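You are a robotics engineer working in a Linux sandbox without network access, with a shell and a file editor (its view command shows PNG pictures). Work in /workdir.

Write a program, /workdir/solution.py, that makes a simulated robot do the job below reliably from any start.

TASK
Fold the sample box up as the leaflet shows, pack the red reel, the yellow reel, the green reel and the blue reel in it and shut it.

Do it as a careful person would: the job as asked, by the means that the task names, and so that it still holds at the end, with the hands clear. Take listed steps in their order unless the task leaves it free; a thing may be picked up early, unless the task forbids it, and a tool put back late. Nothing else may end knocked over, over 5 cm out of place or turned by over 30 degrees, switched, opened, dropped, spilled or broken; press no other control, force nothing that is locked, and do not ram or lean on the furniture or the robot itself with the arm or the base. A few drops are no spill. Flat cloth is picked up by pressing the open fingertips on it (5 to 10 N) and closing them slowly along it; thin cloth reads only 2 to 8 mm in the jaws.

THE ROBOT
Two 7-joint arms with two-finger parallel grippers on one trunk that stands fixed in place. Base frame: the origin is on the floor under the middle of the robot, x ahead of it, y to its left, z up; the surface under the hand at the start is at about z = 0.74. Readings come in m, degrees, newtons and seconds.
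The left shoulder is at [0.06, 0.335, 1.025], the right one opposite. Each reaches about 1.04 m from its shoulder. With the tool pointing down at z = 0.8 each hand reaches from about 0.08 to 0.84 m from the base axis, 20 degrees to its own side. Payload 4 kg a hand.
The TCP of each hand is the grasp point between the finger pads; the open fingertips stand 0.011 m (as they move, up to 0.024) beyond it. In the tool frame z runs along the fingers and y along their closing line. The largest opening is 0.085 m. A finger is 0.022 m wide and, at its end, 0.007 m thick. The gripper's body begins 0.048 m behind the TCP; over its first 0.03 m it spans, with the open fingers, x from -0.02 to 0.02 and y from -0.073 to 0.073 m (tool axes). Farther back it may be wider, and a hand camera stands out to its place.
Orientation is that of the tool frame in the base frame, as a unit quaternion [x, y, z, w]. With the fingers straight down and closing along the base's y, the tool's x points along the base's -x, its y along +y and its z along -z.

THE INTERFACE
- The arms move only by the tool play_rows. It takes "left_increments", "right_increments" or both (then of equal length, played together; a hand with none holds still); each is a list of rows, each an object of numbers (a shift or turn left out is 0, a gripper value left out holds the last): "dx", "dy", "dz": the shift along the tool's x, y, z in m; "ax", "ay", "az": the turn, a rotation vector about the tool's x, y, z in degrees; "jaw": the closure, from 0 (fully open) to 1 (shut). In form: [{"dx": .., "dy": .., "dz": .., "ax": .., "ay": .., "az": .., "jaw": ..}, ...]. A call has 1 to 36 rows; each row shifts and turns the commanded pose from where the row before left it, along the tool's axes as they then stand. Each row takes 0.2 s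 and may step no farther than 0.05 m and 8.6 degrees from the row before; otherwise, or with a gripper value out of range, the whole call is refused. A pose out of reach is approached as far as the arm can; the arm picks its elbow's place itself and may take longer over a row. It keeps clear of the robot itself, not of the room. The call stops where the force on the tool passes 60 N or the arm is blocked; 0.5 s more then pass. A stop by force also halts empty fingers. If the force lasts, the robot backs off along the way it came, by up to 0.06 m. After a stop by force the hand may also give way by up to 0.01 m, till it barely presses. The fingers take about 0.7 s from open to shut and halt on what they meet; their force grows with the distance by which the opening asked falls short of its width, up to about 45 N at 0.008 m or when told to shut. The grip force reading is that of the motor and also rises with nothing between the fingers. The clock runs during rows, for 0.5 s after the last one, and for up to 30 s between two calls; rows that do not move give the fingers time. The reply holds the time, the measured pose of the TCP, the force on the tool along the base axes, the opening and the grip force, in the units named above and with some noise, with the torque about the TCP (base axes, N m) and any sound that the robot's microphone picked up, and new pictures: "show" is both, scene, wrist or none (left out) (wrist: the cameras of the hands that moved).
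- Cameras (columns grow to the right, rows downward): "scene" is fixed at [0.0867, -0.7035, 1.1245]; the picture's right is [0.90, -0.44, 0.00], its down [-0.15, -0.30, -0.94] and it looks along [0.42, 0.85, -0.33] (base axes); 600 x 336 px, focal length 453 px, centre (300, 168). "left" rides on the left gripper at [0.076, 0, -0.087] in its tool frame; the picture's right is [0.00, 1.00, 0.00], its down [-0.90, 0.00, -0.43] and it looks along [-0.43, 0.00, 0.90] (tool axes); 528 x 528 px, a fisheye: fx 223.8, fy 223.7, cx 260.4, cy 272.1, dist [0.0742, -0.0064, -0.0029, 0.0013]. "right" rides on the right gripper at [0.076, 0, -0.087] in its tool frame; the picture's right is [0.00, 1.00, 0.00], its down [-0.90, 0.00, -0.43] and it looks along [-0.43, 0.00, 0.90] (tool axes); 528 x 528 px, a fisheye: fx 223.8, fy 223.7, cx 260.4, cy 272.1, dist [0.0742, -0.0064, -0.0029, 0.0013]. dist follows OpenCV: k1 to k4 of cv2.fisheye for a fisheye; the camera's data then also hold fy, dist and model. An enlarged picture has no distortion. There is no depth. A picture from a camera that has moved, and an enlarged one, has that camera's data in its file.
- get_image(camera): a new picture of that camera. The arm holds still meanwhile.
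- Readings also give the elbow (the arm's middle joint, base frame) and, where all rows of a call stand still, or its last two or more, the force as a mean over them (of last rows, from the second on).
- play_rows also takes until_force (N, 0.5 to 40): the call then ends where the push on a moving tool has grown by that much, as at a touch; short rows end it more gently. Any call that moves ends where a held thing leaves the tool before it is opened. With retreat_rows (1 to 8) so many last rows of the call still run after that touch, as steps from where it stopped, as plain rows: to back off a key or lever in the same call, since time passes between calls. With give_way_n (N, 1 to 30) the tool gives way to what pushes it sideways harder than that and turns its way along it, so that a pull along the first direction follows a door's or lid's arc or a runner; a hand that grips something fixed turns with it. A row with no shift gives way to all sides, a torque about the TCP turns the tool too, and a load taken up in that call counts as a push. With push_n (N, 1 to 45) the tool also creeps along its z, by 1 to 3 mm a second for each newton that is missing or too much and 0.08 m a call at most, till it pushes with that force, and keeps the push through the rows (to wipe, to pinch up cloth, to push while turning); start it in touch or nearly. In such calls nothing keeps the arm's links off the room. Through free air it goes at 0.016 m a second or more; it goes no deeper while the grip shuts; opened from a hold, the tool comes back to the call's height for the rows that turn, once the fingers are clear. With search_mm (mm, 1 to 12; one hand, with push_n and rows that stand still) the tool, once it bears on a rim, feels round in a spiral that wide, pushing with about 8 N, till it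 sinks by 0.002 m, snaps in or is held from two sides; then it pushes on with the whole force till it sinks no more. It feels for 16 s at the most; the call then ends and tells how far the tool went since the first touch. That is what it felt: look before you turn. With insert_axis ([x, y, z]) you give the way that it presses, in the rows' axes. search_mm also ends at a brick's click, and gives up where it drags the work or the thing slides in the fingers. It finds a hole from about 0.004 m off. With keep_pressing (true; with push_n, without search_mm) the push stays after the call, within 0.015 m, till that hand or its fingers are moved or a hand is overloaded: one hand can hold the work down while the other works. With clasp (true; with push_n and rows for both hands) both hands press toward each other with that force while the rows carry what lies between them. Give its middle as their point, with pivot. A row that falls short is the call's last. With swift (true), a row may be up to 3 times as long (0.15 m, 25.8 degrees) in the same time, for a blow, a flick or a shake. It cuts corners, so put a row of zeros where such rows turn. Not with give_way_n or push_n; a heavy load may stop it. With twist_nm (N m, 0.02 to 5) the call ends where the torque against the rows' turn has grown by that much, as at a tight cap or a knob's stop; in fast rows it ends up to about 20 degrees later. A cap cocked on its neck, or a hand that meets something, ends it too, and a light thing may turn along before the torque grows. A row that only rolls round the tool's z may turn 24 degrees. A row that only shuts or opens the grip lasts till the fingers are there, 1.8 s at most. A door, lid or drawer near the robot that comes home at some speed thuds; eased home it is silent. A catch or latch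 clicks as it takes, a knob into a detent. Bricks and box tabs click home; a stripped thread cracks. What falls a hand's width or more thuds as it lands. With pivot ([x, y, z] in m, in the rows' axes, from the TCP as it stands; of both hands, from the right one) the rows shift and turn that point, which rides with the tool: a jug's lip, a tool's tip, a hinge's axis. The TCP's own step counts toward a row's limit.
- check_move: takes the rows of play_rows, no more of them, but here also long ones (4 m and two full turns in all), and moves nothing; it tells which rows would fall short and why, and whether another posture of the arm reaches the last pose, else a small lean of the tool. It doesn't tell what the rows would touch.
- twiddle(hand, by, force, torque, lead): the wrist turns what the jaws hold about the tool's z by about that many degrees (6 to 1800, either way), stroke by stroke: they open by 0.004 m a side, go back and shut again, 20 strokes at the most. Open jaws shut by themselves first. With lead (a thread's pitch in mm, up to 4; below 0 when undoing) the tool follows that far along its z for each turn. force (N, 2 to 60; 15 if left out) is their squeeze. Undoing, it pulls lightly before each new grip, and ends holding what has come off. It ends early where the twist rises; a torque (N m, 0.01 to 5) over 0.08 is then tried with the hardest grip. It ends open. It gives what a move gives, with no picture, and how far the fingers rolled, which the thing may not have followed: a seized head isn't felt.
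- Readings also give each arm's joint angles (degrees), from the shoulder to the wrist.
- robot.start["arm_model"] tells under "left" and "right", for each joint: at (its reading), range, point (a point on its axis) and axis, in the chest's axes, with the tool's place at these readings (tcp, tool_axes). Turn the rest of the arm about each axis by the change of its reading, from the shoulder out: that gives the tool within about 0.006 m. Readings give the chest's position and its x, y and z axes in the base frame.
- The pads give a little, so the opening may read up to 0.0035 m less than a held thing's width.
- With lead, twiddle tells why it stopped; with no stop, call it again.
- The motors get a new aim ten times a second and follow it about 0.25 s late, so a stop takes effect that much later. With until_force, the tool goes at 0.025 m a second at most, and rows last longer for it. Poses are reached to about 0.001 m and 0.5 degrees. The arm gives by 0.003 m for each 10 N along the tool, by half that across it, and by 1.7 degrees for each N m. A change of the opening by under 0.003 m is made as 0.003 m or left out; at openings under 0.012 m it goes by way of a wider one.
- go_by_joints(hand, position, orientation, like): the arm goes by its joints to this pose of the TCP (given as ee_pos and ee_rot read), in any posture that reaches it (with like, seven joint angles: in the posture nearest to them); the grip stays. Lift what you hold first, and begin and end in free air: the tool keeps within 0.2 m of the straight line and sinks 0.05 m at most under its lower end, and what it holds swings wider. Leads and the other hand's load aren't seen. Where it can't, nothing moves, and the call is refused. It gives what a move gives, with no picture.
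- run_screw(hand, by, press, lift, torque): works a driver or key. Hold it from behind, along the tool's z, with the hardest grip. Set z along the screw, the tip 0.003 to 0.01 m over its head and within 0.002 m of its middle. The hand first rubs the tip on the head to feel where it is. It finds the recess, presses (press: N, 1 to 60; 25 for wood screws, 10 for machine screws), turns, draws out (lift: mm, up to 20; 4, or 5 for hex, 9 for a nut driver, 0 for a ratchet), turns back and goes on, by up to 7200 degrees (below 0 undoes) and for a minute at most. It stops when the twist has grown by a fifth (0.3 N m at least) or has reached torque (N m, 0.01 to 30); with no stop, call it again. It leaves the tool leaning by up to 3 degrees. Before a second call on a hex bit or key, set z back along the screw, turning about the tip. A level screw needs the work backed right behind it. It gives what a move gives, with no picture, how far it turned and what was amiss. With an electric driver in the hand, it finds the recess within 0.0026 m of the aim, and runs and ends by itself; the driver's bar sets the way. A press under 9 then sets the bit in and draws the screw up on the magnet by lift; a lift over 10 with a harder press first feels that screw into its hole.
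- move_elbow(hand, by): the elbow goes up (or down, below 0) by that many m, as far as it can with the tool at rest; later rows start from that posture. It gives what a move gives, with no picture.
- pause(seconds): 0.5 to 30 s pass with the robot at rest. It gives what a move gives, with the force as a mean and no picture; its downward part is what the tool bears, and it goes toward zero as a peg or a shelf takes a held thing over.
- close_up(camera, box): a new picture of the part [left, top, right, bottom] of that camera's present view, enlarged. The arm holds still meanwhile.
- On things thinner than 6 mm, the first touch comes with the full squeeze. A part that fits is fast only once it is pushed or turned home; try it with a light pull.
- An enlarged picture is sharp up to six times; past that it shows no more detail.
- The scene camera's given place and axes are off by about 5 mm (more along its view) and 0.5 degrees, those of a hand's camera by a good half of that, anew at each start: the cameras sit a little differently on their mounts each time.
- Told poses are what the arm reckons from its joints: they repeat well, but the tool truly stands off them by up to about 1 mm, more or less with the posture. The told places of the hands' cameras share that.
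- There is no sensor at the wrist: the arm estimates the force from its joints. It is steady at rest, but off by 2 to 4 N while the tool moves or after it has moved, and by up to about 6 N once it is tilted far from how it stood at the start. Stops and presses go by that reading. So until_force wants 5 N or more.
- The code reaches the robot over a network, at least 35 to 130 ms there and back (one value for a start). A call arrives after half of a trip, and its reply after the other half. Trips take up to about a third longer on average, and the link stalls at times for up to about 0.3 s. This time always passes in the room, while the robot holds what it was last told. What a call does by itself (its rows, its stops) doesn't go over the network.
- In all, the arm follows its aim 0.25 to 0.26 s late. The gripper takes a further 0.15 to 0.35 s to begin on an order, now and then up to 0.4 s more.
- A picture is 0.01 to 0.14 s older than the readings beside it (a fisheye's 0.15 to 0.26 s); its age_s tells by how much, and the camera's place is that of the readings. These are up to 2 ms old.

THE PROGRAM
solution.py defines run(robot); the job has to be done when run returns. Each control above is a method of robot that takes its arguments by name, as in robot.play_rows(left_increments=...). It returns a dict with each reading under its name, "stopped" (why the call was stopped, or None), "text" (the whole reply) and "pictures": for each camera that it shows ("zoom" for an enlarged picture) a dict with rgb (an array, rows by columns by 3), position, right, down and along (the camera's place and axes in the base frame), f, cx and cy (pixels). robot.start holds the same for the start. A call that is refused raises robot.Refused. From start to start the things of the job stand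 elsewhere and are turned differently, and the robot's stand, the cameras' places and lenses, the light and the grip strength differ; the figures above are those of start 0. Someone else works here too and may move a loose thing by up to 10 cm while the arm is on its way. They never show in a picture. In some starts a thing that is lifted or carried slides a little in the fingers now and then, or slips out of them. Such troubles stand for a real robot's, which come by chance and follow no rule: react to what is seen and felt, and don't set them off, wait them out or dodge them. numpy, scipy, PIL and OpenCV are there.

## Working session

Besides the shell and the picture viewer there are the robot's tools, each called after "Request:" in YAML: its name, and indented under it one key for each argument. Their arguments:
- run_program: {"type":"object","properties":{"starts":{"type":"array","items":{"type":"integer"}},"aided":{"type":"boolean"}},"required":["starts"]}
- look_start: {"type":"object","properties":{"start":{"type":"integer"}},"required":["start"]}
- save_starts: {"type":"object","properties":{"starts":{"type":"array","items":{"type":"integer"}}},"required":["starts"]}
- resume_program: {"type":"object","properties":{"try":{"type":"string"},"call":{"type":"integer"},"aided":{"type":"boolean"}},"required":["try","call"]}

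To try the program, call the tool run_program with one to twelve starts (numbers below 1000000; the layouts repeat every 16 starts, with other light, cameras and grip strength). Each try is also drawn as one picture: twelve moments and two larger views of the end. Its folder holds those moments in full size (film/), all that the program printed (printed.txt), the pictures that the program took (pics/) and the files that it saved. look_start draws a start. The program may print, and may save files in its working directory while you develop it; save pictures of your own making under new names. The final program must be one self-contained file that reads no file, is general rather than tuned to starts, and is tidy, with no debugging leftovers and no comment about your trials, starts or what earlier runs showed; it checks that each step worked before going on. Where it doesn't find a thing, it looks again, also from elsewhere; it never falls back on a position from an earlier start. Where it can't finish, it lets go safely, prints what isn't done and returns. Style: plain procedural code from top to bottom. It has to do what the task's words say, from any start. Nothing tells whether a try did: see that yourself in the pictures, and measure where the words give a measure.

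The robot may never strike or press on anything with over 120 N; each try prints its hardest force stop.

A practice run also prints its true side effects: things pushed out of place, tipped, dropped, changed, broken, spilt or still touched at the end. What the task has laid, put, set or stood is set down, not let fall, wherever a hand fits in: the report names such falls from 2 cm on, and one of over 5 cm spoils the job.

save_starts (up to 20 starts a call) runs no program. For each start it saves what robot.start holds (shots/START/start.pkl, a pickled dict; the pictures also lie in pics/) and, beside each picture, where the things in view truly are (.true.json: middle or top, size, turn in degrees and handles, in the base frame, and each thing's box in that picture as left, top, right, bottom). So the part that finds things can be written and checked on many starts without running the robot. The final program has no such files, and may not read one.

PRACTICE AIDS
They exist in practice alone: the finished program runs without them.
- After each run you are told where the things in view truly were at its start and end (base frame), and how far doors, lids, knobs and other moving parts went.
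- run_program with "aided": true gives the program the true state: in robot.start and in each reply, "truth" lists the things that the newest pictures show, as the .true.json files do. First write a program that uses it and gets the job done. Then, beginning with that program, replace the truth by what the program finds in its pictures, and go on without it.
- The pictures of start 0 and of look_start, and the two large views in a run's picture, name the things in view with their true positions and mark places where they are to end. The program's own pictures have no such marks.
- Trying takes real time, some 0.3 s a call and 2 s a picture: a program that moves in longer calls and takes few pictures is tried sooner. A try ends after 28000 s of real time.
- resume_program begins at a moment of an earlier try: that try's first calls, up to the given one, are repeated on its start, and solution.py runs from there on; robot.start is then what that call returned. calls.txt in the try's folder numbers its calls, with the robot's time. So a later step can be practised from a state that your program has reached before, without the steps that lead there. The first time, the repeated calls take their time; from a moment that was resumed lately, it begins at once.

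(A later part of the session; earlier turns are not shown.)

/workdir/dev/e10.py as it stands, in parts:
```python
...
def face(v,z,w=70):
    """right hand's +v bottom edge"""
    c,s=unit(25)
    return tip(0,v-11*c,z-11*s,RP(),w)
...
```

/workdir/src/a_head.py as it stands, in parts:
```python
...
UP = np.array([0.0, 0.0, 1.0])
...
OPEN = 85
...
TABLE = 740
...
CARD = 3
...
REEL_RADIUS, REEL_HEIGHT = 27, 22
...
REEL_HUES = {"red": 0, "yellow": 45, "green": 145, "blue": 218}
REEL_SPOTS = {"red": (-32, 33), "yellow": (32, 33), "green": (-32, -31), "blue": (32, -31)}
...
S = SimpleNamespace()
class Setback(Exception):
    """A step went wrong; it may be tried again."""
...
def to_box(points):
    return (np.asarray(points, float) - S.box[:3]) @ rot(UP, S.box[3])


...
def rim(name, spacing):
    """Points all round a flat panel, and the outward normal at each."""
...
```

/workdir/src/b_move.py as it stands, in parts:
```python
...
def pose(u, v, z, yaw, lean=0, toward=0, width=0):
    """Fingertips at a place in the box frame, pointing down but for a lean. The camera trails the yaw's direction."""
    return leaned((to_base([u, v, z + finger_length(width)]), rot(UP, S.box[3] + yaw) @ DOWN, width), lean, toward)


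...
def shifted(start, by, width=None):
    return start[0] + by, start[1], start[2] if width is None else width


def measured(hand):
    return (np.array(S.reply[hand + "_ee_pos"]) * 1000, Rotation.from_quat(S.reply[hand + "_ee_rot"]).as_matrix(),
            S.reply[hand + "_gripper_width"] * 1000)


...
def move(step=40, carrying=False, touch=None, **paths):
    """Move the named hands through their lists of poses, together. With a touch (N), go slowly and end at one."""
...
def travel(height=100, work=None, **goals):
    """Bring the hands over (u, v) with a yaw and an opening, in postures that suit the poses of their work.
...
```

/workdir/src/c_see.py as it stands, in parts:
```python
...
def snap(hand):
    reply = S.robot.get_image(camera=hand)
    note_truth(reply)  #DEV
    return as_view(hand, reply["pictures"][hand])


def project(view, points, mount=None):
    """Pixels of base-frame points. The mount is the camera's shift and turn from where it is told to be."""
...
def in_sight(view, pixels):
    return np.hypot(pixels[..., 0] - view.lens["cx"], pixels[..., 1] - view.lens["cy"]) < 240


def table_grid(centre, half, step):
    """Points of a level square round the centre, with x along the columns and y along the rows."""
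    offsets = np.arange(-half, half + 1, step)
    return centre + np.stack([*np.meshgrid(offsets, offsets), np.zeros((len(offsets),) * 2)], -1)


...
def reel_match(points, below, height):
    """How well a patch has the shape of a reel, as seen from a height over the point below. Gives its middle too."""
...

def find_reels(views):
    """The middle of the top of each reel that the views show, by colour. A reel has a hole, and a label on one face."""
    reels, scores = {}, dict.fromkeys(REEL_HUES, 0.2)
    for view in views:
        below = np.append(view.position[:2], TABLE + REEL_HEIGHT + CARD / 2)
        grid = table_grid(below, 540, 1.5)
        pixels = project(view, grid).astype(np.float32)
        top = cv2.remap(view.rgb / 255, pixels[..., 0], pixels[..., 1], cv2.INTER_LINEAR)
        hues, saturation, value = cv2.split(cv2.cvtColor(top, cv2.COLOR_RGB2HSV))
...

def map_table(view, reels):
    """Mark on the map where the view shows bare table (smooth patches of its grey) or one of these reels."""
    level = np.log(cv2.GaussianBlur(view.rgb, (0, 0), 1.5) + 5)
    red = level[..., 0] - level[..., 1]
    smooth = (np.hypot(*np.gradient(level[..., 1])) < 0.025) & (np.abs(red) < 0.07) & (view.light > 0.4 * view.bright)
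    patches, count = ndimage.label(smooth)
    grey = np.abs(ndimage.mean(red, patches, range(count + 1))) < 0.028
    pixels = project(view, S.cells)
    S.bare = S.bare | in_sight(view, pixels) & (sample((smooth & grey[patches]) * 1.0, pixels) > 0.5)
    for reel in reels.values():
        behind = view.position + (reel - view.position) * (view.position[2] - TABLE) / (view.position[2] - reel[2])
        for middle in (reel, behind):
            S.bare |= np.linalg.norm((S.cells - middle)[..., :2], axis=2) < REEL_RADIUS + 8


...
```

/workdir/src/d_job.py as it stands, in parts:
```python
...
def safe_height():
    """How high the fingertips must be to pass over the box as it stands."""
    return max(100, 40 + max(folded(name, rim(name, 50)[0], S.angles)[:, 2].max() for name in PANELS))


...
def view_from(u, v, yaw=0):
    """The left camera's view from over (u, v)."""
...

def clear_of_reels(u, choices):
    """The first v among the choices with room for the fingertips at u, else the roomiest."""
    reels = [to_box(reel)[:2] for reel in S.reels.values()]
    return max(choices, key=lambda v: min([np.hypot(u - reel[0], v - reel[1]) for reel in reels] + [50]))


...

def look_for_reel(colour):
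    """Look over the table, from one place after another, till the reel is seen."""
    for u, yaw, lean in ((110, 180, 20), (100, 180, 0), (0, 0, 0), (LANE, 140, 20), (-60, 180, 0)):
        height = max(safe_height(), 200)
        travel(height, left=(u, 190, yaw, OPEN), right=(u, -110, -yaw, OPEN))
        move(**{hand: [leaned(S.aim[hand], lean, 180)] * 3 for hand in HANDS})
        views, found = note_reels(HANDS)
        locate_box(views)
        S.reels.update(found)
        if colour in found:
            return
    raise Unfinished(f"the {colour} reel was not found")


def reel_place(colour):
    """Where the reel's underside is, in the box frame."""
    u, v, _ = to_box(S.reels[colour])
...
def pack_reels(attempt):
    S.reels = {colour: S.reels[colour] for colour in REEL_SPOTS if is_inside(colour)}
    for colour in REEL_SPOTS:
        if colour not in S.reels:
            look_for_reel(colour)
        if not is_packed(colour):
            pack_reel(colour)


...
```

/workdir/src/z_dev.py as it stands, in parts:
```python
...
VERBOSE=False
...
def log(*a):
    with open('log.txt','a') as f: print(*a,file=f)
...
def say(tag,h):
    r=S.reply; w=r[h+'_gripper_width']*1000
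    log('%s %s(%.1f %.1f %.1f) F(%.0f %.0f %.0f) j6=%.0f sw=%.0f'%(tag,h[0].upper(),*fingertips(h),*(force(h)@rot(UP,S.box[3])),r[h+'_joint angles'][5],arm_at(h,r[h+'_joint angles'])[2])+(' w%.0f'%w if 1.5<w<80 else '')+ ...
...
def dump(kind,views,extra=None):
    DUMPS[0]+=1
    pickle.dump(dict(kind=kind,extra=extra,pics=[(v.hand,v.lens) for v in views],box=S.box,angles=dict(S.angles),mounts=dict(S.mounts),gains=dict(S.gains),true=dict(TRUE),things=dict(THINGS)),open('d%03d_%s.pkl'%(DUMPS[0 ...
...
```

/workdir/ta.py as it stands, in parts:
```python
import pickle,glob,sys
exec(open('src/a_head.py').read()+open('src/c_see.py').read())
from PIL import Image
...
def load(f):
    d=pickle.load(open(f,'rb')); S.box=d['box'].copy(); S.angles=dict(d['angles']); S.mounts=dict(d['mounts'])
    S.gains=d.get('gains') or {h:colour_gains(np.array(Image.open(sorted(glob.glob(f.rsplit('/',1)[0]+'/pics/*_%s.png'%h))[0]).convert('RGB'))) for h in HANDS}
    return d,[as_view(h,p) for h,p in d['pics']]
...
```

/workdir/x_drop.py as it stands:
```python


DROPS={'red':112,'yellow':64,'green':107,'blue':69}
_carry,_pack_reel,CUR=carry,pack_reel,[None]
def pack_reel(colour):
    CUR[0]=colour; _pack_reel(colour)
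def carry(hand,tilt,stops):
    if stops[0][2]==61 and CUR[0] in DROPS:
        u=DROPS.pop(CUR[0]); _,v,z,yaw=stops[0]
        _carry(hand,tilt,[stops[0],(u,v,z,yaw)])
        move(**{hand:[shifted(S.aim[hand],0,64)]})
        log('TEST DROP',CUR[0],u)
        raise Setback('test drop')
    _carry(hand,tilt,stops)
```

Request:
resume_program:
  try: "067_start25"
  call: 293
  aided: true

```text
start 25: the program ran to its end; ended at 987 s after 123 calls; force stops 0; side effects: yellow reel was let fall 4 cm into its place; picture: runs/071_start25/film.png
truly, at the start (base frame, m): sample box middle [0.435, -0.053, 0.741], turned 30.0 degrees; red reel middle [0.658, 0.192, 0.751], turned -110.0 degrees; sample box inside top [0.434, -0.052, 0.743], turned 30.0 degrees; yellow reel middle [0.7, 0.026, 0.751], turned -130.0 degrees; green reel middle [0.721, -0.059, 0.751], turned -78.0 degrees; blue reel middle [0.715, -0.171, 0.751], turned -72.0 degrees; sample box wall top middle [0.507, -0.177, 0.741], turned to -0.0 degrees (shut 90.0, open 0.0); sample box inner wall middle [0.521, -0.2, 0.741], turned to -0.0 degrees (shut 90.0, open 0.0); sample box front wall middle [0.494, -0.153, 0.741], turned to -0.0 degrees (shut 90.0, open 0.0); sample box left front ear middle [0.399, -0.211, 0.741], turned to -0.0 degrees (shut 90.0, open 0.0); sample box right front ear middle [0.59, -0.099, 0.741], turned to -0.0 degrees (shut 90.0, open 0.0); alcohol bottle middle [0.425, -0.345, 0.783], turned -90.0 degrees; sample box right back ear middle [0.473, 0.102, 0.741], turned to 0.0 degrees (shut 90.0, open 0.0); sample box right lid wing middle [0.406, 0.195, 0.741], turned to 0.0 degrees (shut 90.0, open 0.0); sample box left side middle [0.34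, -0.109, 0.741], turned to 0.0 degrees (shut 90.0, open 0.0); sample box right side middle [0.531, 0.002, 0.741], turned to 0.0 degrees (shut 90.0, open 0.0)
truly, at the end (base frame, m): sample box middle [0.463, -0.104, 0.741], turned 30.0 degrees; red reel middle [0.417, -0.093, 0.754], turned 54.0 degrees; sample box inside top [0.462, -0.103, 0.743], turned 30.0 degrees; yellow reel middle [0.478, -0.048, 0.77], turned -70.0 degrees; green reel middle [0.721, -0.059, 0.751], turned -78.0 degrees; blue reel middle [0.715, -0.171, 0.751], turned -72.0 degrees; sample box left lid wing middle [0.293, 0.03, 0.828], turned to 93.7 degrees (shut 90.0, open 0.0); sample box lid flap middle [0.326, 0.136, 0.873], turned to 75.6 degrees (shut 90.0, open 0.0); sample box lid middle [0.36, 0.076, 0.81], turned to -1.2 degrees (shut 90.0, open 0.0); sample box wall top middle [0.506, -0.181, 0.79], turned to 90.3 degrees (shut 90.0, open 0.0); sample box right lid wing middle [0.433, 0.11, 0.828], turned to 95.4 degrees (shut 90.0, open 0.0); sample box front wall middle [0.508, -0.184, 0.766], turned to 89.4 degrees (shut 90.0, open 0.0); sample box inner wall middle [0.504, -0.178, 0.766], turned to 88.8 degrees (shut 90.0, open 0.0); alcohol bottle middle [0.425, -0.345, 0.783], turned -90.0 degrees; sample box left back ear middle [0.367, -0.056, 0.765], turned to 87.1 degrees (shut 90.0, open 0.0); sample box back wall middle [0.407, -0.007, 0.754], turned to 31.5 degrees (shut 90.0, open 0.0)
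truly, parts that move: sample box wall top turns from 90 (shut) to 0 (open) degrees: -0 at the start, -0 to 99 on the way, 90.3 at the end; sample box inner wall turns from 90 (shut) to 0 (open) degrees: -0 at the start, -0 to 109.7 on the way, 88.8 at the end; sample box front wall turns from 90 (shut) to 0 (open) degrees: -0 at the start, -0 to 90.6 on the way, 89.4 at the end; sample box left front ear turns from 90 (shut) to 0 (open) degrees: -0 at the start, -65.6 to 147.8 on the way, 89.6 at the end; sample box right front ear turns from 90 (shut) to 0 (open) degrees: -0 at the start, -68 to 147.2 on the way, 89.6 at the end; sample box right back ear turns from 90 (shut) to 0 (open) degrees: 0 at the start, -68 to 144.7 on the way, 86.1 at the end; sample box right lid wing turns from 90 (shut) to 0 (open) degrees: 0 at the start, 0 to 159.7 on the way, 95.4 at the end; sample box left side turns from 90 (shut) to 0 (open) degrees: 0 at the start, 0 to 156.8 on the way, 91.2 at the end
setback: test drop
setback: test drop
Stopped: the yellow reel was not found. Not done: pack the reels
```

```bash
cd /workdir && grep -v -E "^(carry|look|press)" runs/071_start25/log.txt | sed -E 's/e\([-0-9. ]*\)//g' | cut -c1-150 | head -80 | grep -v "^   reels .([-0-9 ]*)$"
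```

```text
== pack_reels t=689
   reels r(315 163) y(269 -3) g(246 -87) b(186 -180)
   grasp red left [315. 160.] turn 0 lean 0 cost 0.0 [185. 160.]
   reels r(318 159) y(271 -5)
grip red L(316.6 159.1 2.9) F(1 1 1) j6=63 sw=37 w54 box(463 -104 741 30) FWG=95 FLAP=76 WT=90 FFE=90 NWG=94 FBE=86 FW=89 IW=89 BW=32 FS=91 NFE=90
TEST DROP red 112
SETBACK test drop
   reels r(166 24) y(269 -2) g(247 -86) b(186 -181)
   reels r(167 23) y(270 -3) g(247 -87) b(188 -181)
   grasp red right [167.  21.] turn 0 lean 0 cost 0.0 [167.  21.]
   reels r(168 23) y(270 -3) g(246 -88) b(186 -182)
   reels r(168 23) y(269 -3) g(247 -87)
grip red R(168.1 23.2 2.9) F(-2 0 2) j6=64 sw=32 w54
   place red [ -32.   33. -179.] turn 0 cost 0.0
down R(-31.7 33.2 5.9) F(-1 1 4) j6=37 sw=23 w54
   grasp yellow left [270.  -5.] turn 0 lean 5 cost 1.0 [185.  -5.]
   reels y(271 -5) g(247 -88) b(187 -182)
   reels y(271 -6) g(247 -89)
grip yellow L(271.0 -5.5 4.7) F(1 1 3) j6=68 sw=38 w54
TEST DROP yellow 64
SETBACK test drop
   reels r(-34 34) g(248 -87) b(187 -181)
   reels g(247 -85) b(187 -180)
   reels g(246 -91) b(185 -184)
   reels r(-34 32) b(184 -182) g(245 -89)
   reels r(-33 32) g(250 -86) b(189 -181)
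UNFINISHED the yellow reel was not found
```

```bash
cd /workdir && ls runs/071_start25/pics | grep png | tail -14 | tr '\n' ' '; cd runs/071_start25/pics; python - <<'E'
import glob,os
from PIL import Image
ps=sorted(glob.glob('*_left.png')+glob.glob('*_right.png'),key=lambda p:int(p.split('_')[0]))[-10:]
W=Image.new('RGB',(1500,600))
for i,p in enumerate(ps): W.paste(Image.open(p).crop((60,0,460,400)).resize((300,300)),(i%5*300,i//5*300))
W.save('/workdir/v1.png')
E
```

```text
415_right.png 425_left.png 426_right.png 428_left.png 435_left.png 436_right.png 439_left.png 440_right.png 447_left.png 448_right.png 454_left.png 455_right.png 462_left.png 463_right.png 
```

View /workdir/v1.png

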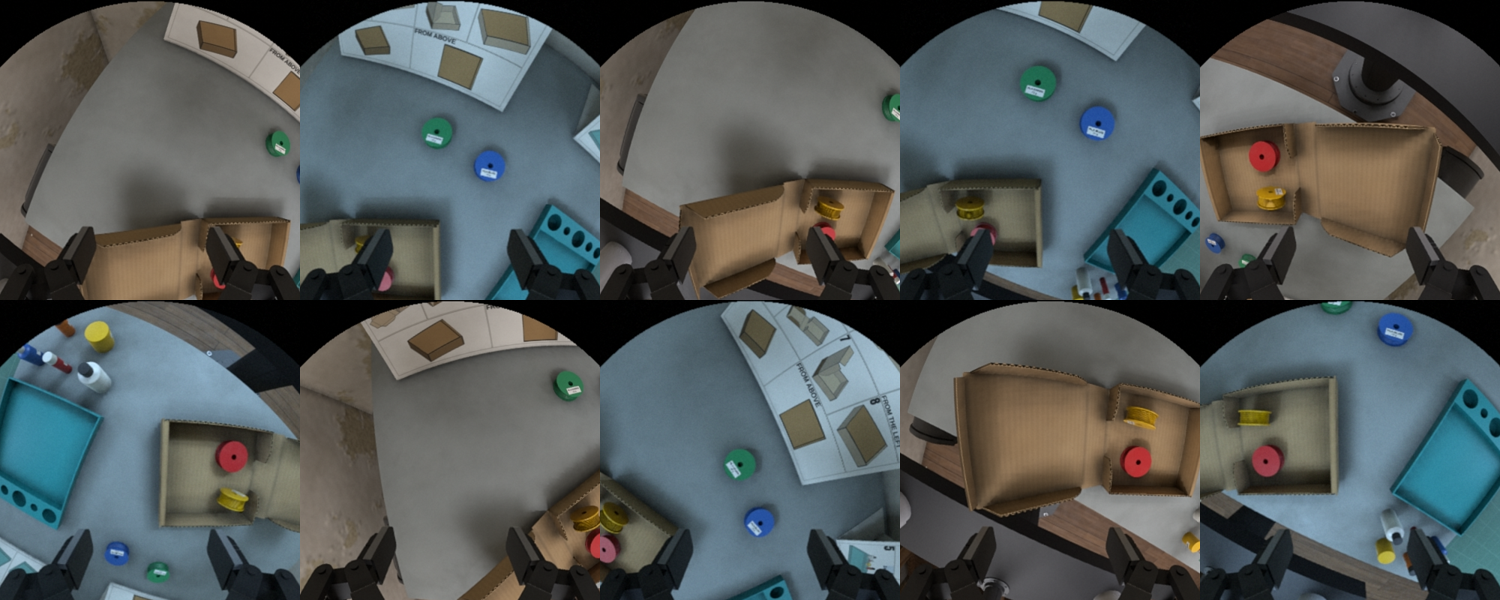

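```bash
cd /workdir && cat ta.py | head -40; python - <<'E'
def sub(p,*pairs):
    s=open(p).read()
    for a,b in pairs:
        assert s.count(a)==1,(p,a,s.count(a))
        s=s.replace(a,b)
    open(p,'w').write(s)
s=open('src/c_see.py').read()
a=s.index('def find_reels(views):'); b=s.index('def map_table(')
s=s[:a]+'''def from_above(view, height):
    """The view laid out on a level plane at a height over the table."""
    below = np.append(view.position[:2], TABLE + height)
    grid = table_grid(below, 540, 1.5)
    pixels = project(view, grid).astype(np.float32)
    rgb = cv2.remap(view.rgb / np.float32(view.bright), pixels[..., 0], pixels[..., 1], cv2.INTER_LINEAR)
    hue, saturation, value = cv2.split(cv2.cvtColor(rgb, cv2.COLOR_RGB2HSV))
    return SimpleNamespace(below=below, grid=grid, hue=hue, saturation=saturation, value=value,
                           seen=in_sight(view, pixels))


def colour_patches(top, colour, light):
    """Masks of the larger patches that have a reel's colour and are at least this light."""
    mask = (np.abs((top.hue - REEL_HUES[colour] + 180) % 360 - 180) < 16) & top.seen
    mask &= (top.saturation > {"yellow": 0.58, "red": 0.4}.get(colour, 0.3)) & (top.value > light)
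    mask = cv2.morphologyEx(mask.astype(np.uint8), cv2.MORPH_OPEN, np.ones((3, 3), np.uint8))
    contours = cv2.findContours(mask, cv2.RETR_EXTERNAL, cv2.CHAIN_APPROX_NONE)[0]
    return [cv2.fillConvexPoly(np.zeros_like(mask), cv2.convexHull(contour), 1) > 0
            for contour in contours if len(contour) >= 65]


def find_reels(views):
    """The middle of the top of each reel that lies in the views, by colour. It has a hole, and a label on one face."""
    reels, scores = {}, dict.fromkeys(REEL_HUES, 0.2)
    for view in views:
        top = from_above(view, REEL_HEIGHT + CARD / 2)
        smooth = cv2.GaussianBlur(top.value, (0, 0), 1.6)
        for colour in REEL_HUES:
            for patch in colour_patches(top, colour, 0.9 if colour == "yellow" else 0.4):
                match, slant, middle = reel_match(top.grid[patch], top.below, view.position[2] - top.below[2])
                near = np.linalg.norm(top.grid - middle, axis=2) < 16
                if match < 0.4 or not near.any():
                    continue
                hole = top.grid[near][smooth[near].argmin()]
                ring = np.abs(np.linalg.norm(top.grid - hole, axis=2) - 11) < 1
                depth = 1 - smooth[near].min() / np.percentile(smooth[ring], 10)
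                label = np.mean((top.saturation[patch] < 0.25) & (top.value[patch] > 0.9 * np.median(top.value[patch])))
                score = match + min(label * 10, 0.5) - 0.3 * slant
                print("     reel", colour, view.hand, np.round(to_box(middle)), np.round([match, label, depth, slant, score], 2)) if VERBOSE else None  #DEV
                if score > scores[colour] and depth > 0.27:
                    scores[colour], reels[colour] = score, hole
    return reels


def find_on_rim(views, colour):
    """Where a reel stands on its rim, in the box or beside it, and the direction of its faces; else None."""
    for view in views:
        top = from_above(view, REEL_RADIUS + CARD)
        for patch in colour_patches(top, colour, 0.3):
            (u, v), (length, width), yaw = cv2.minAreaRect(np.float32(to_box(top.grid[patch])[:, :2]))
            if length < width:
                length, width, yaw = width, length, yaw + 90
            print("     rim", colour, view.hand, np.round([u, v, length, width, yaw])) if VERBOSE else None  #DEV
            if abs(u) < 250 and abs(v) < 170 and 48 < length < 70 and 18 < width < 36:
                return u, v, yaw
    return None


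'''+s[b:]
open('src/c_see.py','w').write(s)
sub('src/d_job.py',
('''def clear_of_reels(u, choices):
    """The first v among the choices with room for the fingertips at u, else the roomiest."""
''','''def clear_of_reels(u, choices, room=50):
    """The first v among the choices with room from the reels' middles at u, else the roomiest."""
'''),
('''for reel in reels] + [50]))''','''for reel in reels] + [room]))'''),
('''def look_for_reel(colour):
''','''def lay_flat(colour, u, v, yaw):
    """Take a reel that stands on its rim by its faces, and tip it over beside the box."""
    yaw = 140 + (yaw - 140) % 180
    travel(safe_height(), left=(0, 300, 0, OPEN), right=(u, v, yaw, OPEN))
    view = snap("right")
    dump("rim", [view])  #DEV
    u, v, _ = find_on_rim([view], colour) or (u, v, yaw)
    move(right=[pose(u, v, 70, yaw, width=38)] * 3)
    move(step=5, touch=10, right=[pose(u, v, 30, yaw, width=38)] * 2)
    move(right=[shifted(S.aim["right"], 0, 10)])
    say("faces", "right")  #DEV
    if abs(measured("right")[2] - REEL_HEIGHT) > 5:
        raise Setback("the reel is not in the fingers")
    free = clear_of_reels(135, (0, -30, 30, -60, 60, -90), 72)
    move(step=25, carrying=True, right=[pose(u, v, 90, yaw, width=10), pose(135, free, 90, 180, width=10),
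                                        pose(135, free, 50, 180, 35, 270, 10)])
    move(step=5, touch=8, right=[shifted(S.aim["right"], -25 * UP)] * 2)
    say("tipped", "right")  #DEV
    move(right=[shifted(S.aim["right"], 0, 36)])
    move(step=10, right=[shifted(S.aim["right"], -70 * S.aim["right"][1][:, 2])])


def look_for_reel(colour):
'''),
('''        if colour in found:
            return
    raise''','''        if colour in found:
            return
        standing = find_on_rim(views, colour)
        if standing:
            lay_flat(colour, *standing)
            raise Setback(f"the {colour} reel stood on its rim")
    raise'''))
E
./mk2 dev; ls runs/071_start25/*.pkl | tail -8
```

```text
import pickle,glob,sys
exec(open('src/a_head.py').read()+open('src/c_see.py').read())
from PIL import Image
np.set_printoptions(suppress=True,linewidth=200)
def load(f):
    d=pickle.load(open(f,'rb')); S.box=d['box'].copy(); S.angles=dict(d['angles']); S.mounts=dict(d['mounts'])
    S.gains=d.get('gains') or {h:colour_gains(np.array(Image.open(sorted(glob.glob(f.rsplit('/',1)[0]+'/pics/*_%s.png'%h))[0]).convert('RGB'))) for h in HANDS}
    return d,[as_view(h,p) for h,p in d['pics']]
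def draw(view,k=2):
    im=cv2.resize(np.clip(view.rgb*1.3,0,255).astype(np.uint8),None,fx=k,fy=k,interpolation=cv2.INTER_CUBIC)
    p,px,n=silhouette(view)
    for q in px: cv2.circle(im,tuple(np.round((q+.5)*k-.5).astype(int)),1,(255,0,0),-1)
    for q in card_edges(view,3)[1]: cv2.circle(im,tuple(np.round((q+.5)*k-.5).astype(int)),1,(0,255,0),-1)
    return im
runs/071_start25/d013_look.pkl
runs/071_start25/d014_inspect.pkl
runs/071_start25/d015_reels.pkl
runs/071_start25/d016_reels.pkl
runs/071_start25/d017_reels.pkl
runs/071_start25/d018_reels.pkl
runs/071_start25/d019_reels.pkl
runs/071_start25/state_pack_reels.pkl
```

```bash
cd /workdir && cat > tq.py <<'E'
exec(open('ta.py').read())
VERBOSE=True
for f in sorted(glob.glob('runs/071_start25/d01[5-9]_reels.pkl')):
    d,vs=load(f); print(f[-14:], [find_on_rim([v],'yellow') for v in vs])
t=d['things']['yellow reel']; print(to_box(np.array(t['centre'])*1000), t['yaw']-S.box[3])
VERBOSE=False; n=0; errs=[]
for f in sorted(glob.glob('runs/06[67]_*/d*_reels.pkl')):
    d,vs=load(f); n+=1
    fr=find_reels(vs)
    errs+=[np.linalg.norm(p[:2]-1000*np.array(d['things'][c+' reel']['centre'][:2])) for c,p in fr.items() if c+' reel' in d['things']]
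    for c in REEL_HUES:
        r=find_on_rim(vs,c)
        if r: print('FALSE',f,c,np.round(r),'flat found' if c in fr else 'NOT flat found')
print(n,len(errs),np.round(np.percentile(errs,[50,90,100]),1))
E
python tq.py
```

```text
     rim yellow right [ 47.  64.  49.  24. 142.]
d015_reels.pkl [None, (47.001564025878906, 63.92247009277344, 142.24616241455078)]
     rim yellow left [-159.  211.  199.   58.  123.]
     rim yellow left [38. 41. 69. 42. 60.]
     rim yellow left [-83. -59.  60.  53.  31.]
     rim yellow right [-139.  258.  224.   28.  111.]
     rim yellow right [39. 42. 64. 52. 90.]
     rim yellow right [-83. -37.  86.  36.  89.]
     rim yellow right [-227. -182.   99.   34.   15.]
d016_reels.pkl [None, None]
     rim yellow left [46. 39. 63. 55. 81.]
     rim yellow left [-73. -29.  51.  21.  97.]
     rim yellow right [45. 43. 69. 40. 74.]
     rim yellow right [-214. -185.   38.   36.   15.]
d017_reels.pkl [(-73.01444244384766, -28.701597213745117, 96.8344349861145), None]
     rim yellow left [-152.  210.  109.   46.  124.]
     rim yellow left [40. 40. 66. 46. 61.]
     rim yellow right [ 41.  42.  59.  56. 169.]
d018_reels.pkl [None, None]
     rim yellow left [-110.  224.  175.   21.  103.]
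     rim yellow left [44. 44. 61. 35. 82.]
     rim yellow right [42. 48. 65. 29. 82.]
d019_reels.pkl [(43.51715850830078, 43.690059661865234, 82.04991149902344), (42.05259704589844, 48.44140625, 82.04991912841797)]
[41.55032575 45.31471683 30.        ] -99.75149233640036
FALSE runs/066_start16/d032_reels.pkl yellow [-11.  32. 117.] NOT flat found
FALSE runs/066_start16/d033_reels.pkl yellow [-21.  26.  49.] NOT flat found
FALSE runs/066_start16/d034_reels.pkl yellow [-71. -25.  95.] flat found
FALSE runs/066_start16/d038_reels.pkl yellow [-13.  30. 108.] NOT flat found
FALSE runs/066_start16/d039_reels.pkl yellow [-14.  30. 106.] NOT flat found
FALSE runs/066_start16/d040_reels.pkl yellow [-71. -24.  95.] flat found
FALSE runs/066_start16/d044_reels.pkl yellow [-11.  33. 118.] NOT flat found
FALSE runs/066_start16/d054_reels.pkl yellow [-11.  33. 118.] NOT flat found
FALSE runs/066_start16/d055_reels.pkl yellow [-13.  29. 105.] NOT flat found
FALSE runs/066_start16/d056_reels.pkl yellow [-72. -56.  92.] flat found
FALSE runs/066_start16/d060_reels.pkl yellow [-13.  29. 105.] NOT flat found
FALSE runs/066_start16/d062_reels.pkl yellow [-72. -52.  95.] flat found
FALSE runs/066_start19/d021_reels.pkl red [243. 161. 125.] flat found
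FALSE runs/066_start19/d021_reels.pkl green [237. -72.  54.] flat found
FALSE runs/066_start24/d028_reels.pkl yellow [-81. -59.  59.] flat found
FALSE runs/066_start24/d044_reels.pkl yellow [-73. -33.  46.] flat found
FALSE runs/066_start24/d048_reels.pkl yellow [-83. -60.  59.] flat found
FALSE runs/066_start24/d060_reels.pkl yellow [-82. -63.  52.] flat found
FALSE runs/066_start25/d021_reels.pkl blue [ 176. -156.   60.] flat found
FALSE runs/066_start25/d037_reels.pkl yellow [-8. 35. 56.] NOT flat found
FALSE runs/066_start25/d037_reels.pkl blue [ 176. -152.   46.] flat found
FALSE runs/066_start25/d038_reels.pkl yellow [-9. 33. 54.] NOT flat found
FALSE runs/066_start25/d038_reels.pkl blue [ 174. -154.   46.] flat found
FALSE runs/066_start25/d043_reels.pkl yellow [-9. 34. 55.] NOT flat found
FALSE runs/066_start25/d043_reels.pkl blue [ 175. -152.   46.] flat found
FALSE runs/066_start25/d044_reels.pkl blue [ 174. -153.   46.] flat found
FALSE runs/066_start25/d049_reels.pkl yellow [-10.  35.  55.] NOT flat found
FALSE runs/066_start25/d049_reels.pkl blue [ 175. -152.   46.] flat found
FALSE runs/066_start25/d050_reels.pkl yellow [-16.  26.  49.] NOT flat found
FALSE runs/066_start25/d050_reels.pkl blue [ 175. -152.   46.] flat found
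FALSE runs/066_start25/d051_reels.pkl yellow [-76. -24. 100.] flat found
FALSE runs/066_start25/d055_reels.pkl yellow [-9. 35. 55.] NOT flat found
FALSE runs/066_start25/d055_reels.pkl blue [ 175. -153.   46.] flat found
FALSE runs/066_start25/d056_reels.pkl yellow [-10.  33.  55.] NOT flat found
FALSE runs/066_start25/d056_reels.pkl blue [ 175. -155.   51.] flat found
FALSE runs/066_start25/d061_reels.pkl yellow [-9. 36. 56.] NOT flat found
FALSE runs/066_start25/d061_reels.pkl blue [ 174. -151.   46.] flat found
FALSE runs/066_start25/d062_reels.pkl yellow [-10.  33.  53.] NOT flat found
FALSE runs/066_start25/d062_reels.pkl blue [ 175. -153.   48.] flat found
FALSE runs/066_start25/d067_reels.pkl yellow [-9. 35. 55.] NOT flat found
FALSE runs/066_start25/d067_reels.pkl blue [ 174. -154.   47.] flat found
FALSE runs/066_start25/d068_reels.pkl yellow [-9. 33. 55.] NOT flat found
FALSE runs/066_start25/d068_reels.pkl blue [ 175. -154.   46.] flat found
FALSE runs/066_start25/d069_reels.pkl yellow [-74. -27.  95.] flat found
FALSE runs/066_start25/d073_reels.pkl yellow [-9. 35. 56.] NOT flat found
FALSE runs/066_start25/d073_reels.pkl blue [ 175. -153.   47.] flat found
FALSE runs/066_start25/d074_reels.pkl yellow [-15.  25.  53.] NOT flat found
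FALSE runs/066_start25/d074_reels.pkl blue [ 175. -154.   47.] flat found
FALSE runs/066_start25/d079_reels.pkl yellow [-9. 34. 53.] NOT flat found
FALSE runs/066_start25/d079_reels.pkl blue [ 174. -153.   46.] flat found
FALSE runs/066_start25/d080_reels.pkl yellow [-9. 34. 55.] NOT flat found
FALSE runs/066_start25/d080_reels.pkl blue [ 175. -153.   46.] flat found
FALSE runs/066_start25/d085_reels.pkl yellow [-9. 36. 55.] NOT flat found
FALSE runs/066_start25/d085_reels.pkl blue [ 175. -152.   46.] flat found
FALSE runs/066_start25/d086_reels.pkl blue [ 174. -154.   46.] flat found
FALSE runs/066_start25/d091_reels.pkl yellow [-9. 34. 55.] NOT flat found
FALSE runs/066_start25/d091_reels.pkl blue [ 175. -152.   46.] flat found
FALSE runs/066_start25/d092_reels.pkl blue [ 175. -153.   46.] flat found
FALSE runs/066_start25/d097_reels.pkl yellow [-9. 36. 56.] NOT flat found
FALSE runs/066_start25/d097_reels.pkl blue [ 174. -152.   46.] flat found
FALSE runs/066_start25/d098_reels.pkl yellow [-10.  34.  55.] NOT flat found
FALSE runs/066_start25/d098_reels.pkl blue [ 174. -154.   46.] flat found
FALSE runs/066_start26/d032_reels.pkl yellow [-80. -53.  69.] NOT flat found
FALSE runs/066_start26/d033_reels.pkl yellow [-82. -49.  68.] NOT flat found
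FALSE runs/066_start27/d021_reels.pkl yellow [ 59.  95. 175.] flat found
FALSE runs/066_start27/d033_reels.pkl yellow [ 61.  95. 173.] NOT flat found
FALSE runs/066_start27/d034_reels.pkl yellow [ 62.  94. 175.] NOT flat found
FALSE runs/066_start27/d039_reels.pkl yellow [ 62.  95. 176.] NOT flat found
FALSE runs/066_start27/d040_reels.pkl yellow [-1. 46. 90.] NOT flat found
FALSE runs/066_start27/d045_reels.pkl yellow [ 59.  95. 176.] NOT flat found
FALSE runs/066_start27/d046_reels.pkl yellow [ 0. 47. 93.] NOT flat found
FALSE runs/066_start27/d051_reels.pkl yellow [ 59.  94. 173.] NOT flat found
FALSE runs/066_start27/d052_reels.pkl yellow [ 62.  94. 173.] NOT flat found
FALSE runs/066_start27/d057_reels.pkl yellow [ 60.  94. 179.] NOT flat found
FALSE runs/066_start27/d058_reels.pkl yellow [ 62.  94. 175.] NOT flat found
FALSE runs/066_start27/d067_reels.pkl yellow [ 62.  95. 176.] NOT flat found
FALSE runs/066_start27/d068_reels.pkl yellow [-1. 45. 89.] NOT flat found
FALSE runs/066_start27/d070_reels.pkl yellow [-1. 47. 97.] NOT flat found
FALSE runs/066_start31/d020_reels.pkl yellow [-76. -66.  10.] flat found
FALSE runs/066_start31/d025_reels.pkl yellow [-74. -65.  37.] flat found
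FALSE runs/066_start31/d031_reels.pkl yellow [ 62.  92. 179.] NOT flat found
FALSE runs/067_start21/d021_reels.pkl yellow [-50. -55. 106.] flat found
FALSE runs/067_start36/d020_reels.pkl yellow [ 12. -74.   1.] flat found
112 377 [1.2 2.3 8.1]
```

```bash
cd /workdir && cat > tq.py <<'E'
exec(open('ta.py').read())
for f in ['runs/071_start25/d017_reels.pkl','runs/071_start25/d019_reels.pkl','runs/066_start16/d034_reels.pkl','runs/066_start24/d028_reels.pkl','runs/066_start27/d021_reels.pkl','runs/066_start31/d020_reels.pkl','runs/067_start21/d021_reels.pkl','runs/067_start36/d020_reels.pkl']:
    d,vs=load(f)
    for v in vs:
        top=from_above(v,30)
        for p in colour_patches(top,'yellow',0.3):
            c=to_box(top.grid[p].mean(0))
            if abs(c[0])<250 and abs(c[1])<170: print(f[5:21],v.hand,np.round(c[:2]),p.sum(),'sat',np.round(np.percentile(top.saturation[p],[25,50,75]),2),'hue',np.round(np.percentile(top.hue[p],[25,50,75])),'val',np.round(np.percentile(top.value[p],[25,50,75]),2))
E
python tq.py
```

```text
071_start25/d017 left [45. 39.] 1280 sat [0.7  0.84 0.9 ] hue [39. 41. 42.] val [1.13 1.33 1.53]
071_start25/d017 left [-73. -30.] 352 sat [0.59 0.61 0.63] hue [31. 31. 32.] val [0.38 0.42 0.46]
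071_start25/d017 right [45. 44.] 1156 sat [0.71 0.8  0.87] hue [39. 41. 41.] val [1.01 1.25 1.4 ]
071_start25/d019 left [43. 43.] 864 sat [0.72 0.83 0.9 ] hue [39. 41. 42.] val [0.99 1.35 1.52]
071_start25/d019 left [-77. -37.] 767 sat [0.61 0.62 0.64] hue [30. 30. 31.] val [0.36 0.45 0.56]
071_start25/d019 right [42. 49.] 809 sat [0.71 0.86 0.92] hue [39. 41. 42.] val [0.99 1.17 1.32]
066_start16/d034 left [58. 94.] 292 sat [0.68 0.71 0.73] hue [31. 32. 33.] val [0.38 0.47 0.52]
066_start16/d034 left [-57.  94.] 351 sat [0.61 0.64 0.67] hue [32. 32. 33.] val [0.44 0.53 0.6 ]
066_start16/d034 left [-40.  44.] 1621 sat [0.62 0.79 0.85] hue [37. 41. 43.] val [0.65 1.72 1.85]
066_start16/d034 left [-71. -26.] 469 sat [0.61 0.65 0.69] hue [33. 34. 34.] val [0.38 0.46 0.52]
066_start16/d034 left [  6. -81.] 3348 sat [0.61 0.63 0.65] hue [31. 32. 32.] val [0.56 0.67 0.75]
066_start16/d034 right [-37.  27.] 1413 sat [0.7  0.88 0.96] hue [39. 43. 44.] val [1.1  1.66 1.75]
066_start16/d034 right [-71. -51.] 426 sat [0.6  0.63 0.67] hue [33. 33. 34.] val [0.36 0.42 0.48]
066_start24/d028 left [63. 93.] 370 sat [0.66 0.68 0.71] hue [30. 31. 32.] val [0.4  0.45 0.5 ]
066_start24/d028 left [-68. -44.] 863 sat [0.62 0.67 0.73] hue [29. 31. 32.] val [0.25 0.33 0.41]
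066_start24/d028 left [ -1. -83.] 3174 sat [0.62 0.63 0.65] hue [30. 31. 31.] val [0.51 0.61 0.68]
066_start24/d028 right [-81. -60.] 354 sat [0.61 0.64 0.66] hue [30. 31. 32.] val [0.34 0.38 0.44]
066_start27/d021 left [60. 94.] 378 sat [0.65 0.69 0.73] hue [31. 32. 33.] val [0.38 0.45 0.53]
066_start27/d021 left [ -4. -82.] 3592 sat [0.66 0.69 0.72] hue [30. 32. 33.] val [0.43 0.53 0.59]
066_start31/d020 left [-50.  91.] 257 sat [0.61 0.65 0.68] hue [31. 32. 32.] val [0.47 0.51 0.57]
066_start31/d020 left [64. 91.] 374 sat [0.65 0.67 0.69] hue [32. 32. 33.] val [0.41 0.47 0.53]
066_start31/d020 left [-14. -74.] 4914 sat [0.61 0.65 0.68] hue [31. 32. 33.] val [0.44 0.57 0.66]
066_start31/d020 right [-72. -68.] 454 sat [0.61 0.66 0.71] hue [31. 32. 33.] val [0.31 0.36 0.41]
067_start21/d021 left [206. 130.] 1103 sat [0.68 0.9  0.96] hue [41. 43. 43.] val [1.52 1.65 1.67]
067_start21/d021 left [65. 94.] 380 sat [0.6  0.65 0.67] hue [32. 33. 33.] val [0.45 0.48 0.51]
067_start21/d021 left [-81.  64.] 529 sat [0.63 0.65 0.68] hue [32. 33. 34.] val [0.4  0.46 0.5 ]
067_start21/d021 left [ 33. -79.] 1794 sat [0.59 0.6  0.61] hue [31. 32. 33.] val [0.64 0.72 0.79]
067_start21/d021 right [207. 113.] 1233 sat [0.71 0.89 0.95] hue [41. 43. 44.] val [1.24 1.57 1.62]
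067_start21/d021 right [-51. -56.] 317 sat [0.59 0.62 0.66] hue [32. 33. 35.] val [0.35 0.4  0.47]
067_start21/d021 right [-81. -12.] 1887 sat [0.59 0.61 0.65] hue [31. 32. 34.] val [0.44 0.55 0.62]
067_start36/d020 left [64. 94.] 288 sat [0.6  0.65 0.68] hue [30. 31. 32.] val [0.39 0.41 0.46]
067_start36/d020 left [-75.  69.] 203 sat [0.59 0.6  0.61] hue [30. 31. 32.] val [0.36 0.4  0.48]
067_start36/d020 left [ 14. -72.] 427 sat [0.58 0.59 0.59] hue [31. 31. 32.] val [0.63 0.7  0.75]
067_start36/d020 left [ 58. -81.] 746 sat [0.58 0.59 0.6 ] hue [30. 31. 31.] val [0.56 0.64 0.7 ]
067_start36/d020 right [-72. -37.] 222 sat [0.6  0.62 0.64] hue [30. 31. 32.] val [0.35 0.38 0.43]
```

```bash
cd /workdir && python - <<'E'
def sub(p,*pairs):
    s=open(p).read()
    for a,b in pairs:
        assert s.count(a)==1,(p,a,s.count(a))
        s=s.replace(a,b)
    open(p,'w').write(s)
s=open('src/c_see.py').read()
a=s.index('def find_on_rim('); b=s.index('def map_table(')
s=s[:a]+'''def find_on_rim(view, colour):
    """Where a reel stands on its rim below the camera, and the direction along its faces; else None."""
    top = from_above(view, REEL_RADIUS + CARD)
    for patch in colour_patches(top, colour):
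        (u, v), (length, width), yaw = cv2.minAreaRect(np.float32(to_box(top.grid[patch])[:, :2]))
        if length < width:
            length, width, yaw = width, length, yaw + 90
        print("     rim", colour, view.hand, np.round([u, v, length, width, yaw])) if VERBOSE else None  #DEV
        if np.linalg.norm(to_box(top.below)[:2] - [u, v]) < 170 and 45 < length < 70 and 18 < width < 38:
            return u, v, yaw
    return None


'''+s[b:]
open('src/c_see.py','w').write(s)
sub('src/c_see.py',
('''def colour_patches(top, colour, light):
    """Masks of the larger patches that have a reel's colour and are at least this light."""
''','''def colour_patches(top, colour):
    """Masks of the larger patches that have a reel's colour."""
    pure, light = {"yellow": (0.58, 0.9), "red": (0.4, 0.4)}.get(colour, (0.3, 0.4))
'''),
('''(top.saturation > {"yellow": 0.58, "red": 0.4}.get(colour, 0.3))''','''(top.saturation > pure)'''),
('''colour_patches(top, colour, 0.9 if colour == "yellow" else 0.4)''','''colour_patches(top, colour)'''))
sub('src/d_job.py',
('''find_on_rim([view], colour) or''','''find_on_rim(view, colour) or'''),
('''        standing = find_on_rim(views, colour)
        if standing:
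''','''    for u in (40, 150, -40, 230):
        standing = find_on_rim(view_from(u, 0, 180), colour)
        if standing:
'''),
('''    """Look over the table, from one place after another, till the reel is seen."""''',
 '''    """Look over the table, from one place after another, till the reel is seen. One that fell may stand on its rim."""'''))
E
./mk2 dev from=067_start25:pack_reels until=pack_reels extra=x_drop.py
```

```text
/workdir/runs/067_start25 resume at call [['292', '688.7', 's', 'play_rows'], ['293', '688.8', 's', 'get_image']]
```

Request:
resume_program:
  try: "067_start25"
  call: 293
  aided: true

```text
start 25: the program ran to its end; ended at 1529 s after 355 calls; force stops 0; side effects: red reel was let fall 4 cm into its place; picture: runs/072_start25/film.png
truly, at the start (base frame, m): sample box middle [0.435, -0.053, 0.741], turned 30.0 degrees; red reel middle [0.658, 0.192, 0.751], turned -110.0 degrees; sample box inside top [0.434, -0.052, 0.743], turned 30.0 degrees; yellow reel middle [0.7, 0.026, 0.751], turned -130.0 degrees; green reel middle [0.721, -0.059, 0.751], turned -78.0 degrees; blue reel middle [0.715, -0.171, 0.751], turned -72.0 degrees; sample box wall top middle [0.507, -0.177, 0.741], turned to -0.0 degrees (shut 90.0, open 0.0); sample box inner wall middle [0.521, -0.2, 0.741], turned to -0.0 degrees (shut 90.0, open 0.0); sample box front wall middle [0.494, -0.153, 0.741], turned to -0.0 degrees (shut 90.0, open 0.0); sample box left front ear middle [0.399, -0.211, 0.741], turned to -0.0 degrees (shut 90.0, open 0.0); sample box right front ear middle [0.59, -0.099, 0.741], turned to -0.0 degrees (shut 90.0, open 0.0); alcohol bottle middle [0.425, -0.345, 0.783], turned -90.0 degrees; sample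 box right back ear middle [0.473, 0.102, 0.741], turned to 0.0 degrees (shut 90.0, open 0.0); sample box right lid wing middle [0.406, 0.195, 0.741], turned to 0.0 degrees (shut 90.0, open 0.0); sample box left side middle [0.34, -0.109, 0.741], turned to 0.0 degrees (shut 90.0, open 0.0); sample box right side middle [0.531, 0.002, 0.741], turned to 0.0 degrees (shut 90.0, open 0.0)
truly, at the end (base frame, m): sample box middle [0.463, -0.104, 0.741], turned 30.0 degrees; red reel middle [0.548, -0.013, 0.769], turned -121.0 degrees; sample box inside top [0.462, -0.103, 0.743], turned 30.0 degrees; yellow reel middle [0.7, 0.026, 0.751], turned -130.0 degrees; green reel middle [0.721, -0.059, 0.751], turned -78.0 degrees; blue reel middle [0.715, -0.171, 0.751], turned -72.0 degrees; sample box right side middle [0.537, -0.062, 0.766], turned to 90.6 degrees (shut 90.0, open 0.0); sample box right back ear middle [0.47, 0.003, 0.765], turned to 86.1 degrees (shut 90.0, open 0.0); sample box wall top middle [0.506, -0.181, 0.79], turned to 90.3 degrees (shut 90.0, open 0.0); sample box right lid wing middle [0.433, 0.11, 0.828], turned to 95.4 degrees (shut 90.0, open 0.0); teal caddy middle [0.595, -0.415, 0.753], turned -90.0 degrees; sample box inner wall middle [0.504, -0.178, 0.766], turned to 88.8 degrees (shut 90.0, open 0.0); sample box front wall middle [0.508, -0.184, 0.766], turned to 89.4 degrees (shut 90.0, open 0.0); sample box back wall middle [0.407, -0.007, 0.754], turned to 31.5 degrees (shut 90.0, open 0.0); sample box left back ear middle [0.367, -0.056, 0.765], turned to 87.1 degrees (shut 90.0, open 0.0); sample box left side middle [0.388, -0.147, 0.766], turned to 91.2 degrees (shut 90.0, open 0.0)
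truly, parts that move: sample box wall top turns from 90 (shut) to 0 (open) degrees: -0 at the start, -0 to 90.3 on the way, 90.3 at the end; sample box inner wall turns from 90 (shut) to 0 (open) degrees: -0 at the start, -0 to 88.8 on the way, 88.8 at the end; sample box front wall turns from 90 (shut) to 0 (open) degrees: -0 at the start, -0 to 89.4 on the way, 89.4 at the end; sample box left front ear turns from 90 (shut) to 0 (open) degrees: -0 at the start, -0 to 89.6 on the way, 89.6 at the end; sample box right front ear turns from 90 (shut) to 0 (open) degrees: -0 at the start, -0 to -0 on the way, -0 at the end; sample box right back ear turns from 90 (shut) to 0 (open) degrees: 0 at the start, 0 to 86.1 on the way, 86.1 at the end; sample box right lid wing turns from 90 (shut) to 0 (open) degrees: 0 at the start, 0 to 95.4 on the way, 95.4 at the end; sample box left side turns from 90 (shut) to 0 (open) degrees: 0 at the start, 0 to 91.2 on the way, 91.2 at the end
setback: test drop
setback: the red reel is not where it was
setback: the red reel is not where it was
setback: the red reel is not where it was
setback: the red reel is not where it was
setback: the red reel is not where it was
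setback: the red reel is not where it was
setback: the red reel is not where it was
setback: the red reel is not where it was
setback: the red reel is not where it was
setback: the red reel is not where it was
setback: the red reel is not where it was
Stopped: a step kept failing. Not done: pack the reels
```

```bash
cd /workdir && cat > lp <<'E'
#!/bin/sh
grep -v -E "^(carry|look|press)" $(ls -d runs/$1*|tail -1)/log.txt | sed -E 's/e\([-0-9. ]*\)//g' | cut -c1-130 | grep -v "^   reels .([-0-9 ]*)$" | awk '/^   reels/{if(p++>0)next} !/^   reels/{p=0} {print}' | head -${2:-70}
E
chmod +x lp; ./lp 072
```

```text
== pack_reels t=689
   reels r(315 163) y(269 -3) g(247 -87) b(186 -180)
   grasp red left [315. 160.] turn 0 lean 0 cost 0.0 [185. 160.]
   reels r(317 159) y(272 -4)
grip red L(317.0 158.1 2.5) F(2 0 1) j6=63 sw=35 w54 box(463 -104 741 30) FWG=95 FLAP=76 WT=90 NWG=94 FBE=86 FW=89 IW=89 BW=32 FS=
TEST DROP red 112
SETBACK test drop
   reels y(270 -2) g(247 -85) b(188 -181)
   grasp red right [128.  31.] turn 0 lean 0 cost 0.0 [128.  31.]
   reels y(271 -5) g(247 -88) b(187 -182)
SETBACK the red reel is not where it was
   reels y(271 -2) g(247 -86) b(187 -180)
   grasp red right [128.  31.] turn 0 lean 0 cost 0.0 [128.  31.]
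   reels y(270 -5) g(247 -89) b(187 -182)
SETBACK the red reel is not where it was
   reels y(271 -1) g(248 -87) b(188 -180)
   grasp red right [128.  32.] turn 0 lean 0 cost 0.0 [128.  32.]
   reels y(271 -4) g(248 -88) b(188 -181)
SETBACK the red reel is not where it was
   reels y(270 -1) g(247 -87) b(187 -180)
   grasp red right [128.  32.] turn 0 lean 0 cost 0.0 [128.  32.]
   reels y(270 -4) g(247 -88) b(187 -181)
SETBACK the red reel is not where it was
   reels y(270 -2) g(248 -87) b(187 -181)
   grasp red right [128.  31.] turn 0 lean 0 cost 0.0 [128.  31.]
   reels y(271 -5) g(247 -89) b(186 -182)
SETBACK the red reel is not where it was
   reels y(271 -2) g(249 -86) b(188 -181)
   grasp red right [128.  32.] turn 0 lean 0 cost 0.0 [128.  32.]
   reels y(270 -3) g(248 -87) b(187 -180)
SETBACK the red reel is not where it was
   reels y(270 -2) g(248 -86) b(188 -181)
   grasp red right [128.  33.] turn 0 lean 0 cost 0.0 [128.  33.]
   reels y(271 -4) g(247 -87) b(188 -181)
SETBACK the red reel is not where it was
   reels y(271 -2) g(247 -86) b(187 -180)
   grasp red right [128.  33.] turn 0 lean 0 cost 0.0 [128.  33.]
   reels y(270 -4) g(247 -88) b(186 -181)
SETBACK the red reel is not where it was
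   reels y(271 -2) g(247 -85) b(187 -180)
   grasp red right [128.  31.] turn 0 lean 0 cost 0.0 [128.  31.]
   reels y(270 -4) g(247 -88) b(187 -181)
SETBACK the red reel is not where it was
   reels y(270 -2) g(248 -86) b(187 -181)
   grasp red right [128.  31.] turn 0 lean 0 cost 0.0 [128.  31.]
   reels y(270 -4) g(247 -88) b(188 -181)
SETBACK the red reel is not where it was
   reels y(268 -2) g(247 -86) b(186 -180)
   grasp red right [129.  32.] turn 0 lean 0 cost 0.0 [129.  32.]
   reels y(270 -4) g(248 -88) b(187 -181)
SETBACK the red reel is not where it was
   reels y(269 -1) g(246 -87) b(186 -180)
UNFINISHED a step kept failing
```

```bash
cd /workdir && python - <<'E'
def sub(p,*pairs):
    s=open(p).read()
    for a,b in pairs:
        assert s.count(a)==1,(p,a,s.count(a))
        s=s.replace(a,b)
    open(p,'w').write(s)
sub('src/c_see.py',('''- [u, v]) < 170 and''','''- [u, v]) < 130 and'''))
sub('src/d_job.py',
('''    for u in (40, 150, -40, 230):
        standing = find_on_rim(view_from(u, 0, 180), colour)
        if standing:
            lay_flat(colour, *standing)
            raise Setback(f"the {colour} reel stood on its rim")
''',''),
('''def look_for_reel(colour):
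    """Look over the table, from one place after another, till the reel is seen. One that fell may stand on its rim."""''',
 '''def check_fallen(colour):
    """A reel that fell on the box's side may have landed on its rim; look straight down for it."""
    for u, v in ((40, 0), (130, 0), (-40, 0), (150, -130), (150, 130)):
        standing = find_on_rim(view_from(u, v, 180), colour)
        if standing:
            lay_flat(colour, *standing)
            return


def look_for_reel(colour):
    """Look over the table, from one place after another, till the reel is seen."""'''),
('''    for colour in REEL_SPOTS:
        if colour not in S.reels:
''','''    for colour in REEL_SPOTS:
        if colour == S.carried:
            check_fallen(colour)
        if colour not in S.reels or colour == S.carried:
'''))
E
./mk2 dev from=067_start25:pack_reels until=pack_reels extra=x_drop.py
```

```text
/workdir/runs/067_start25 resume at call [['292', '688.7', 's', 'play_rows'], ['293', '688.8', 's', 'get_image']]
```

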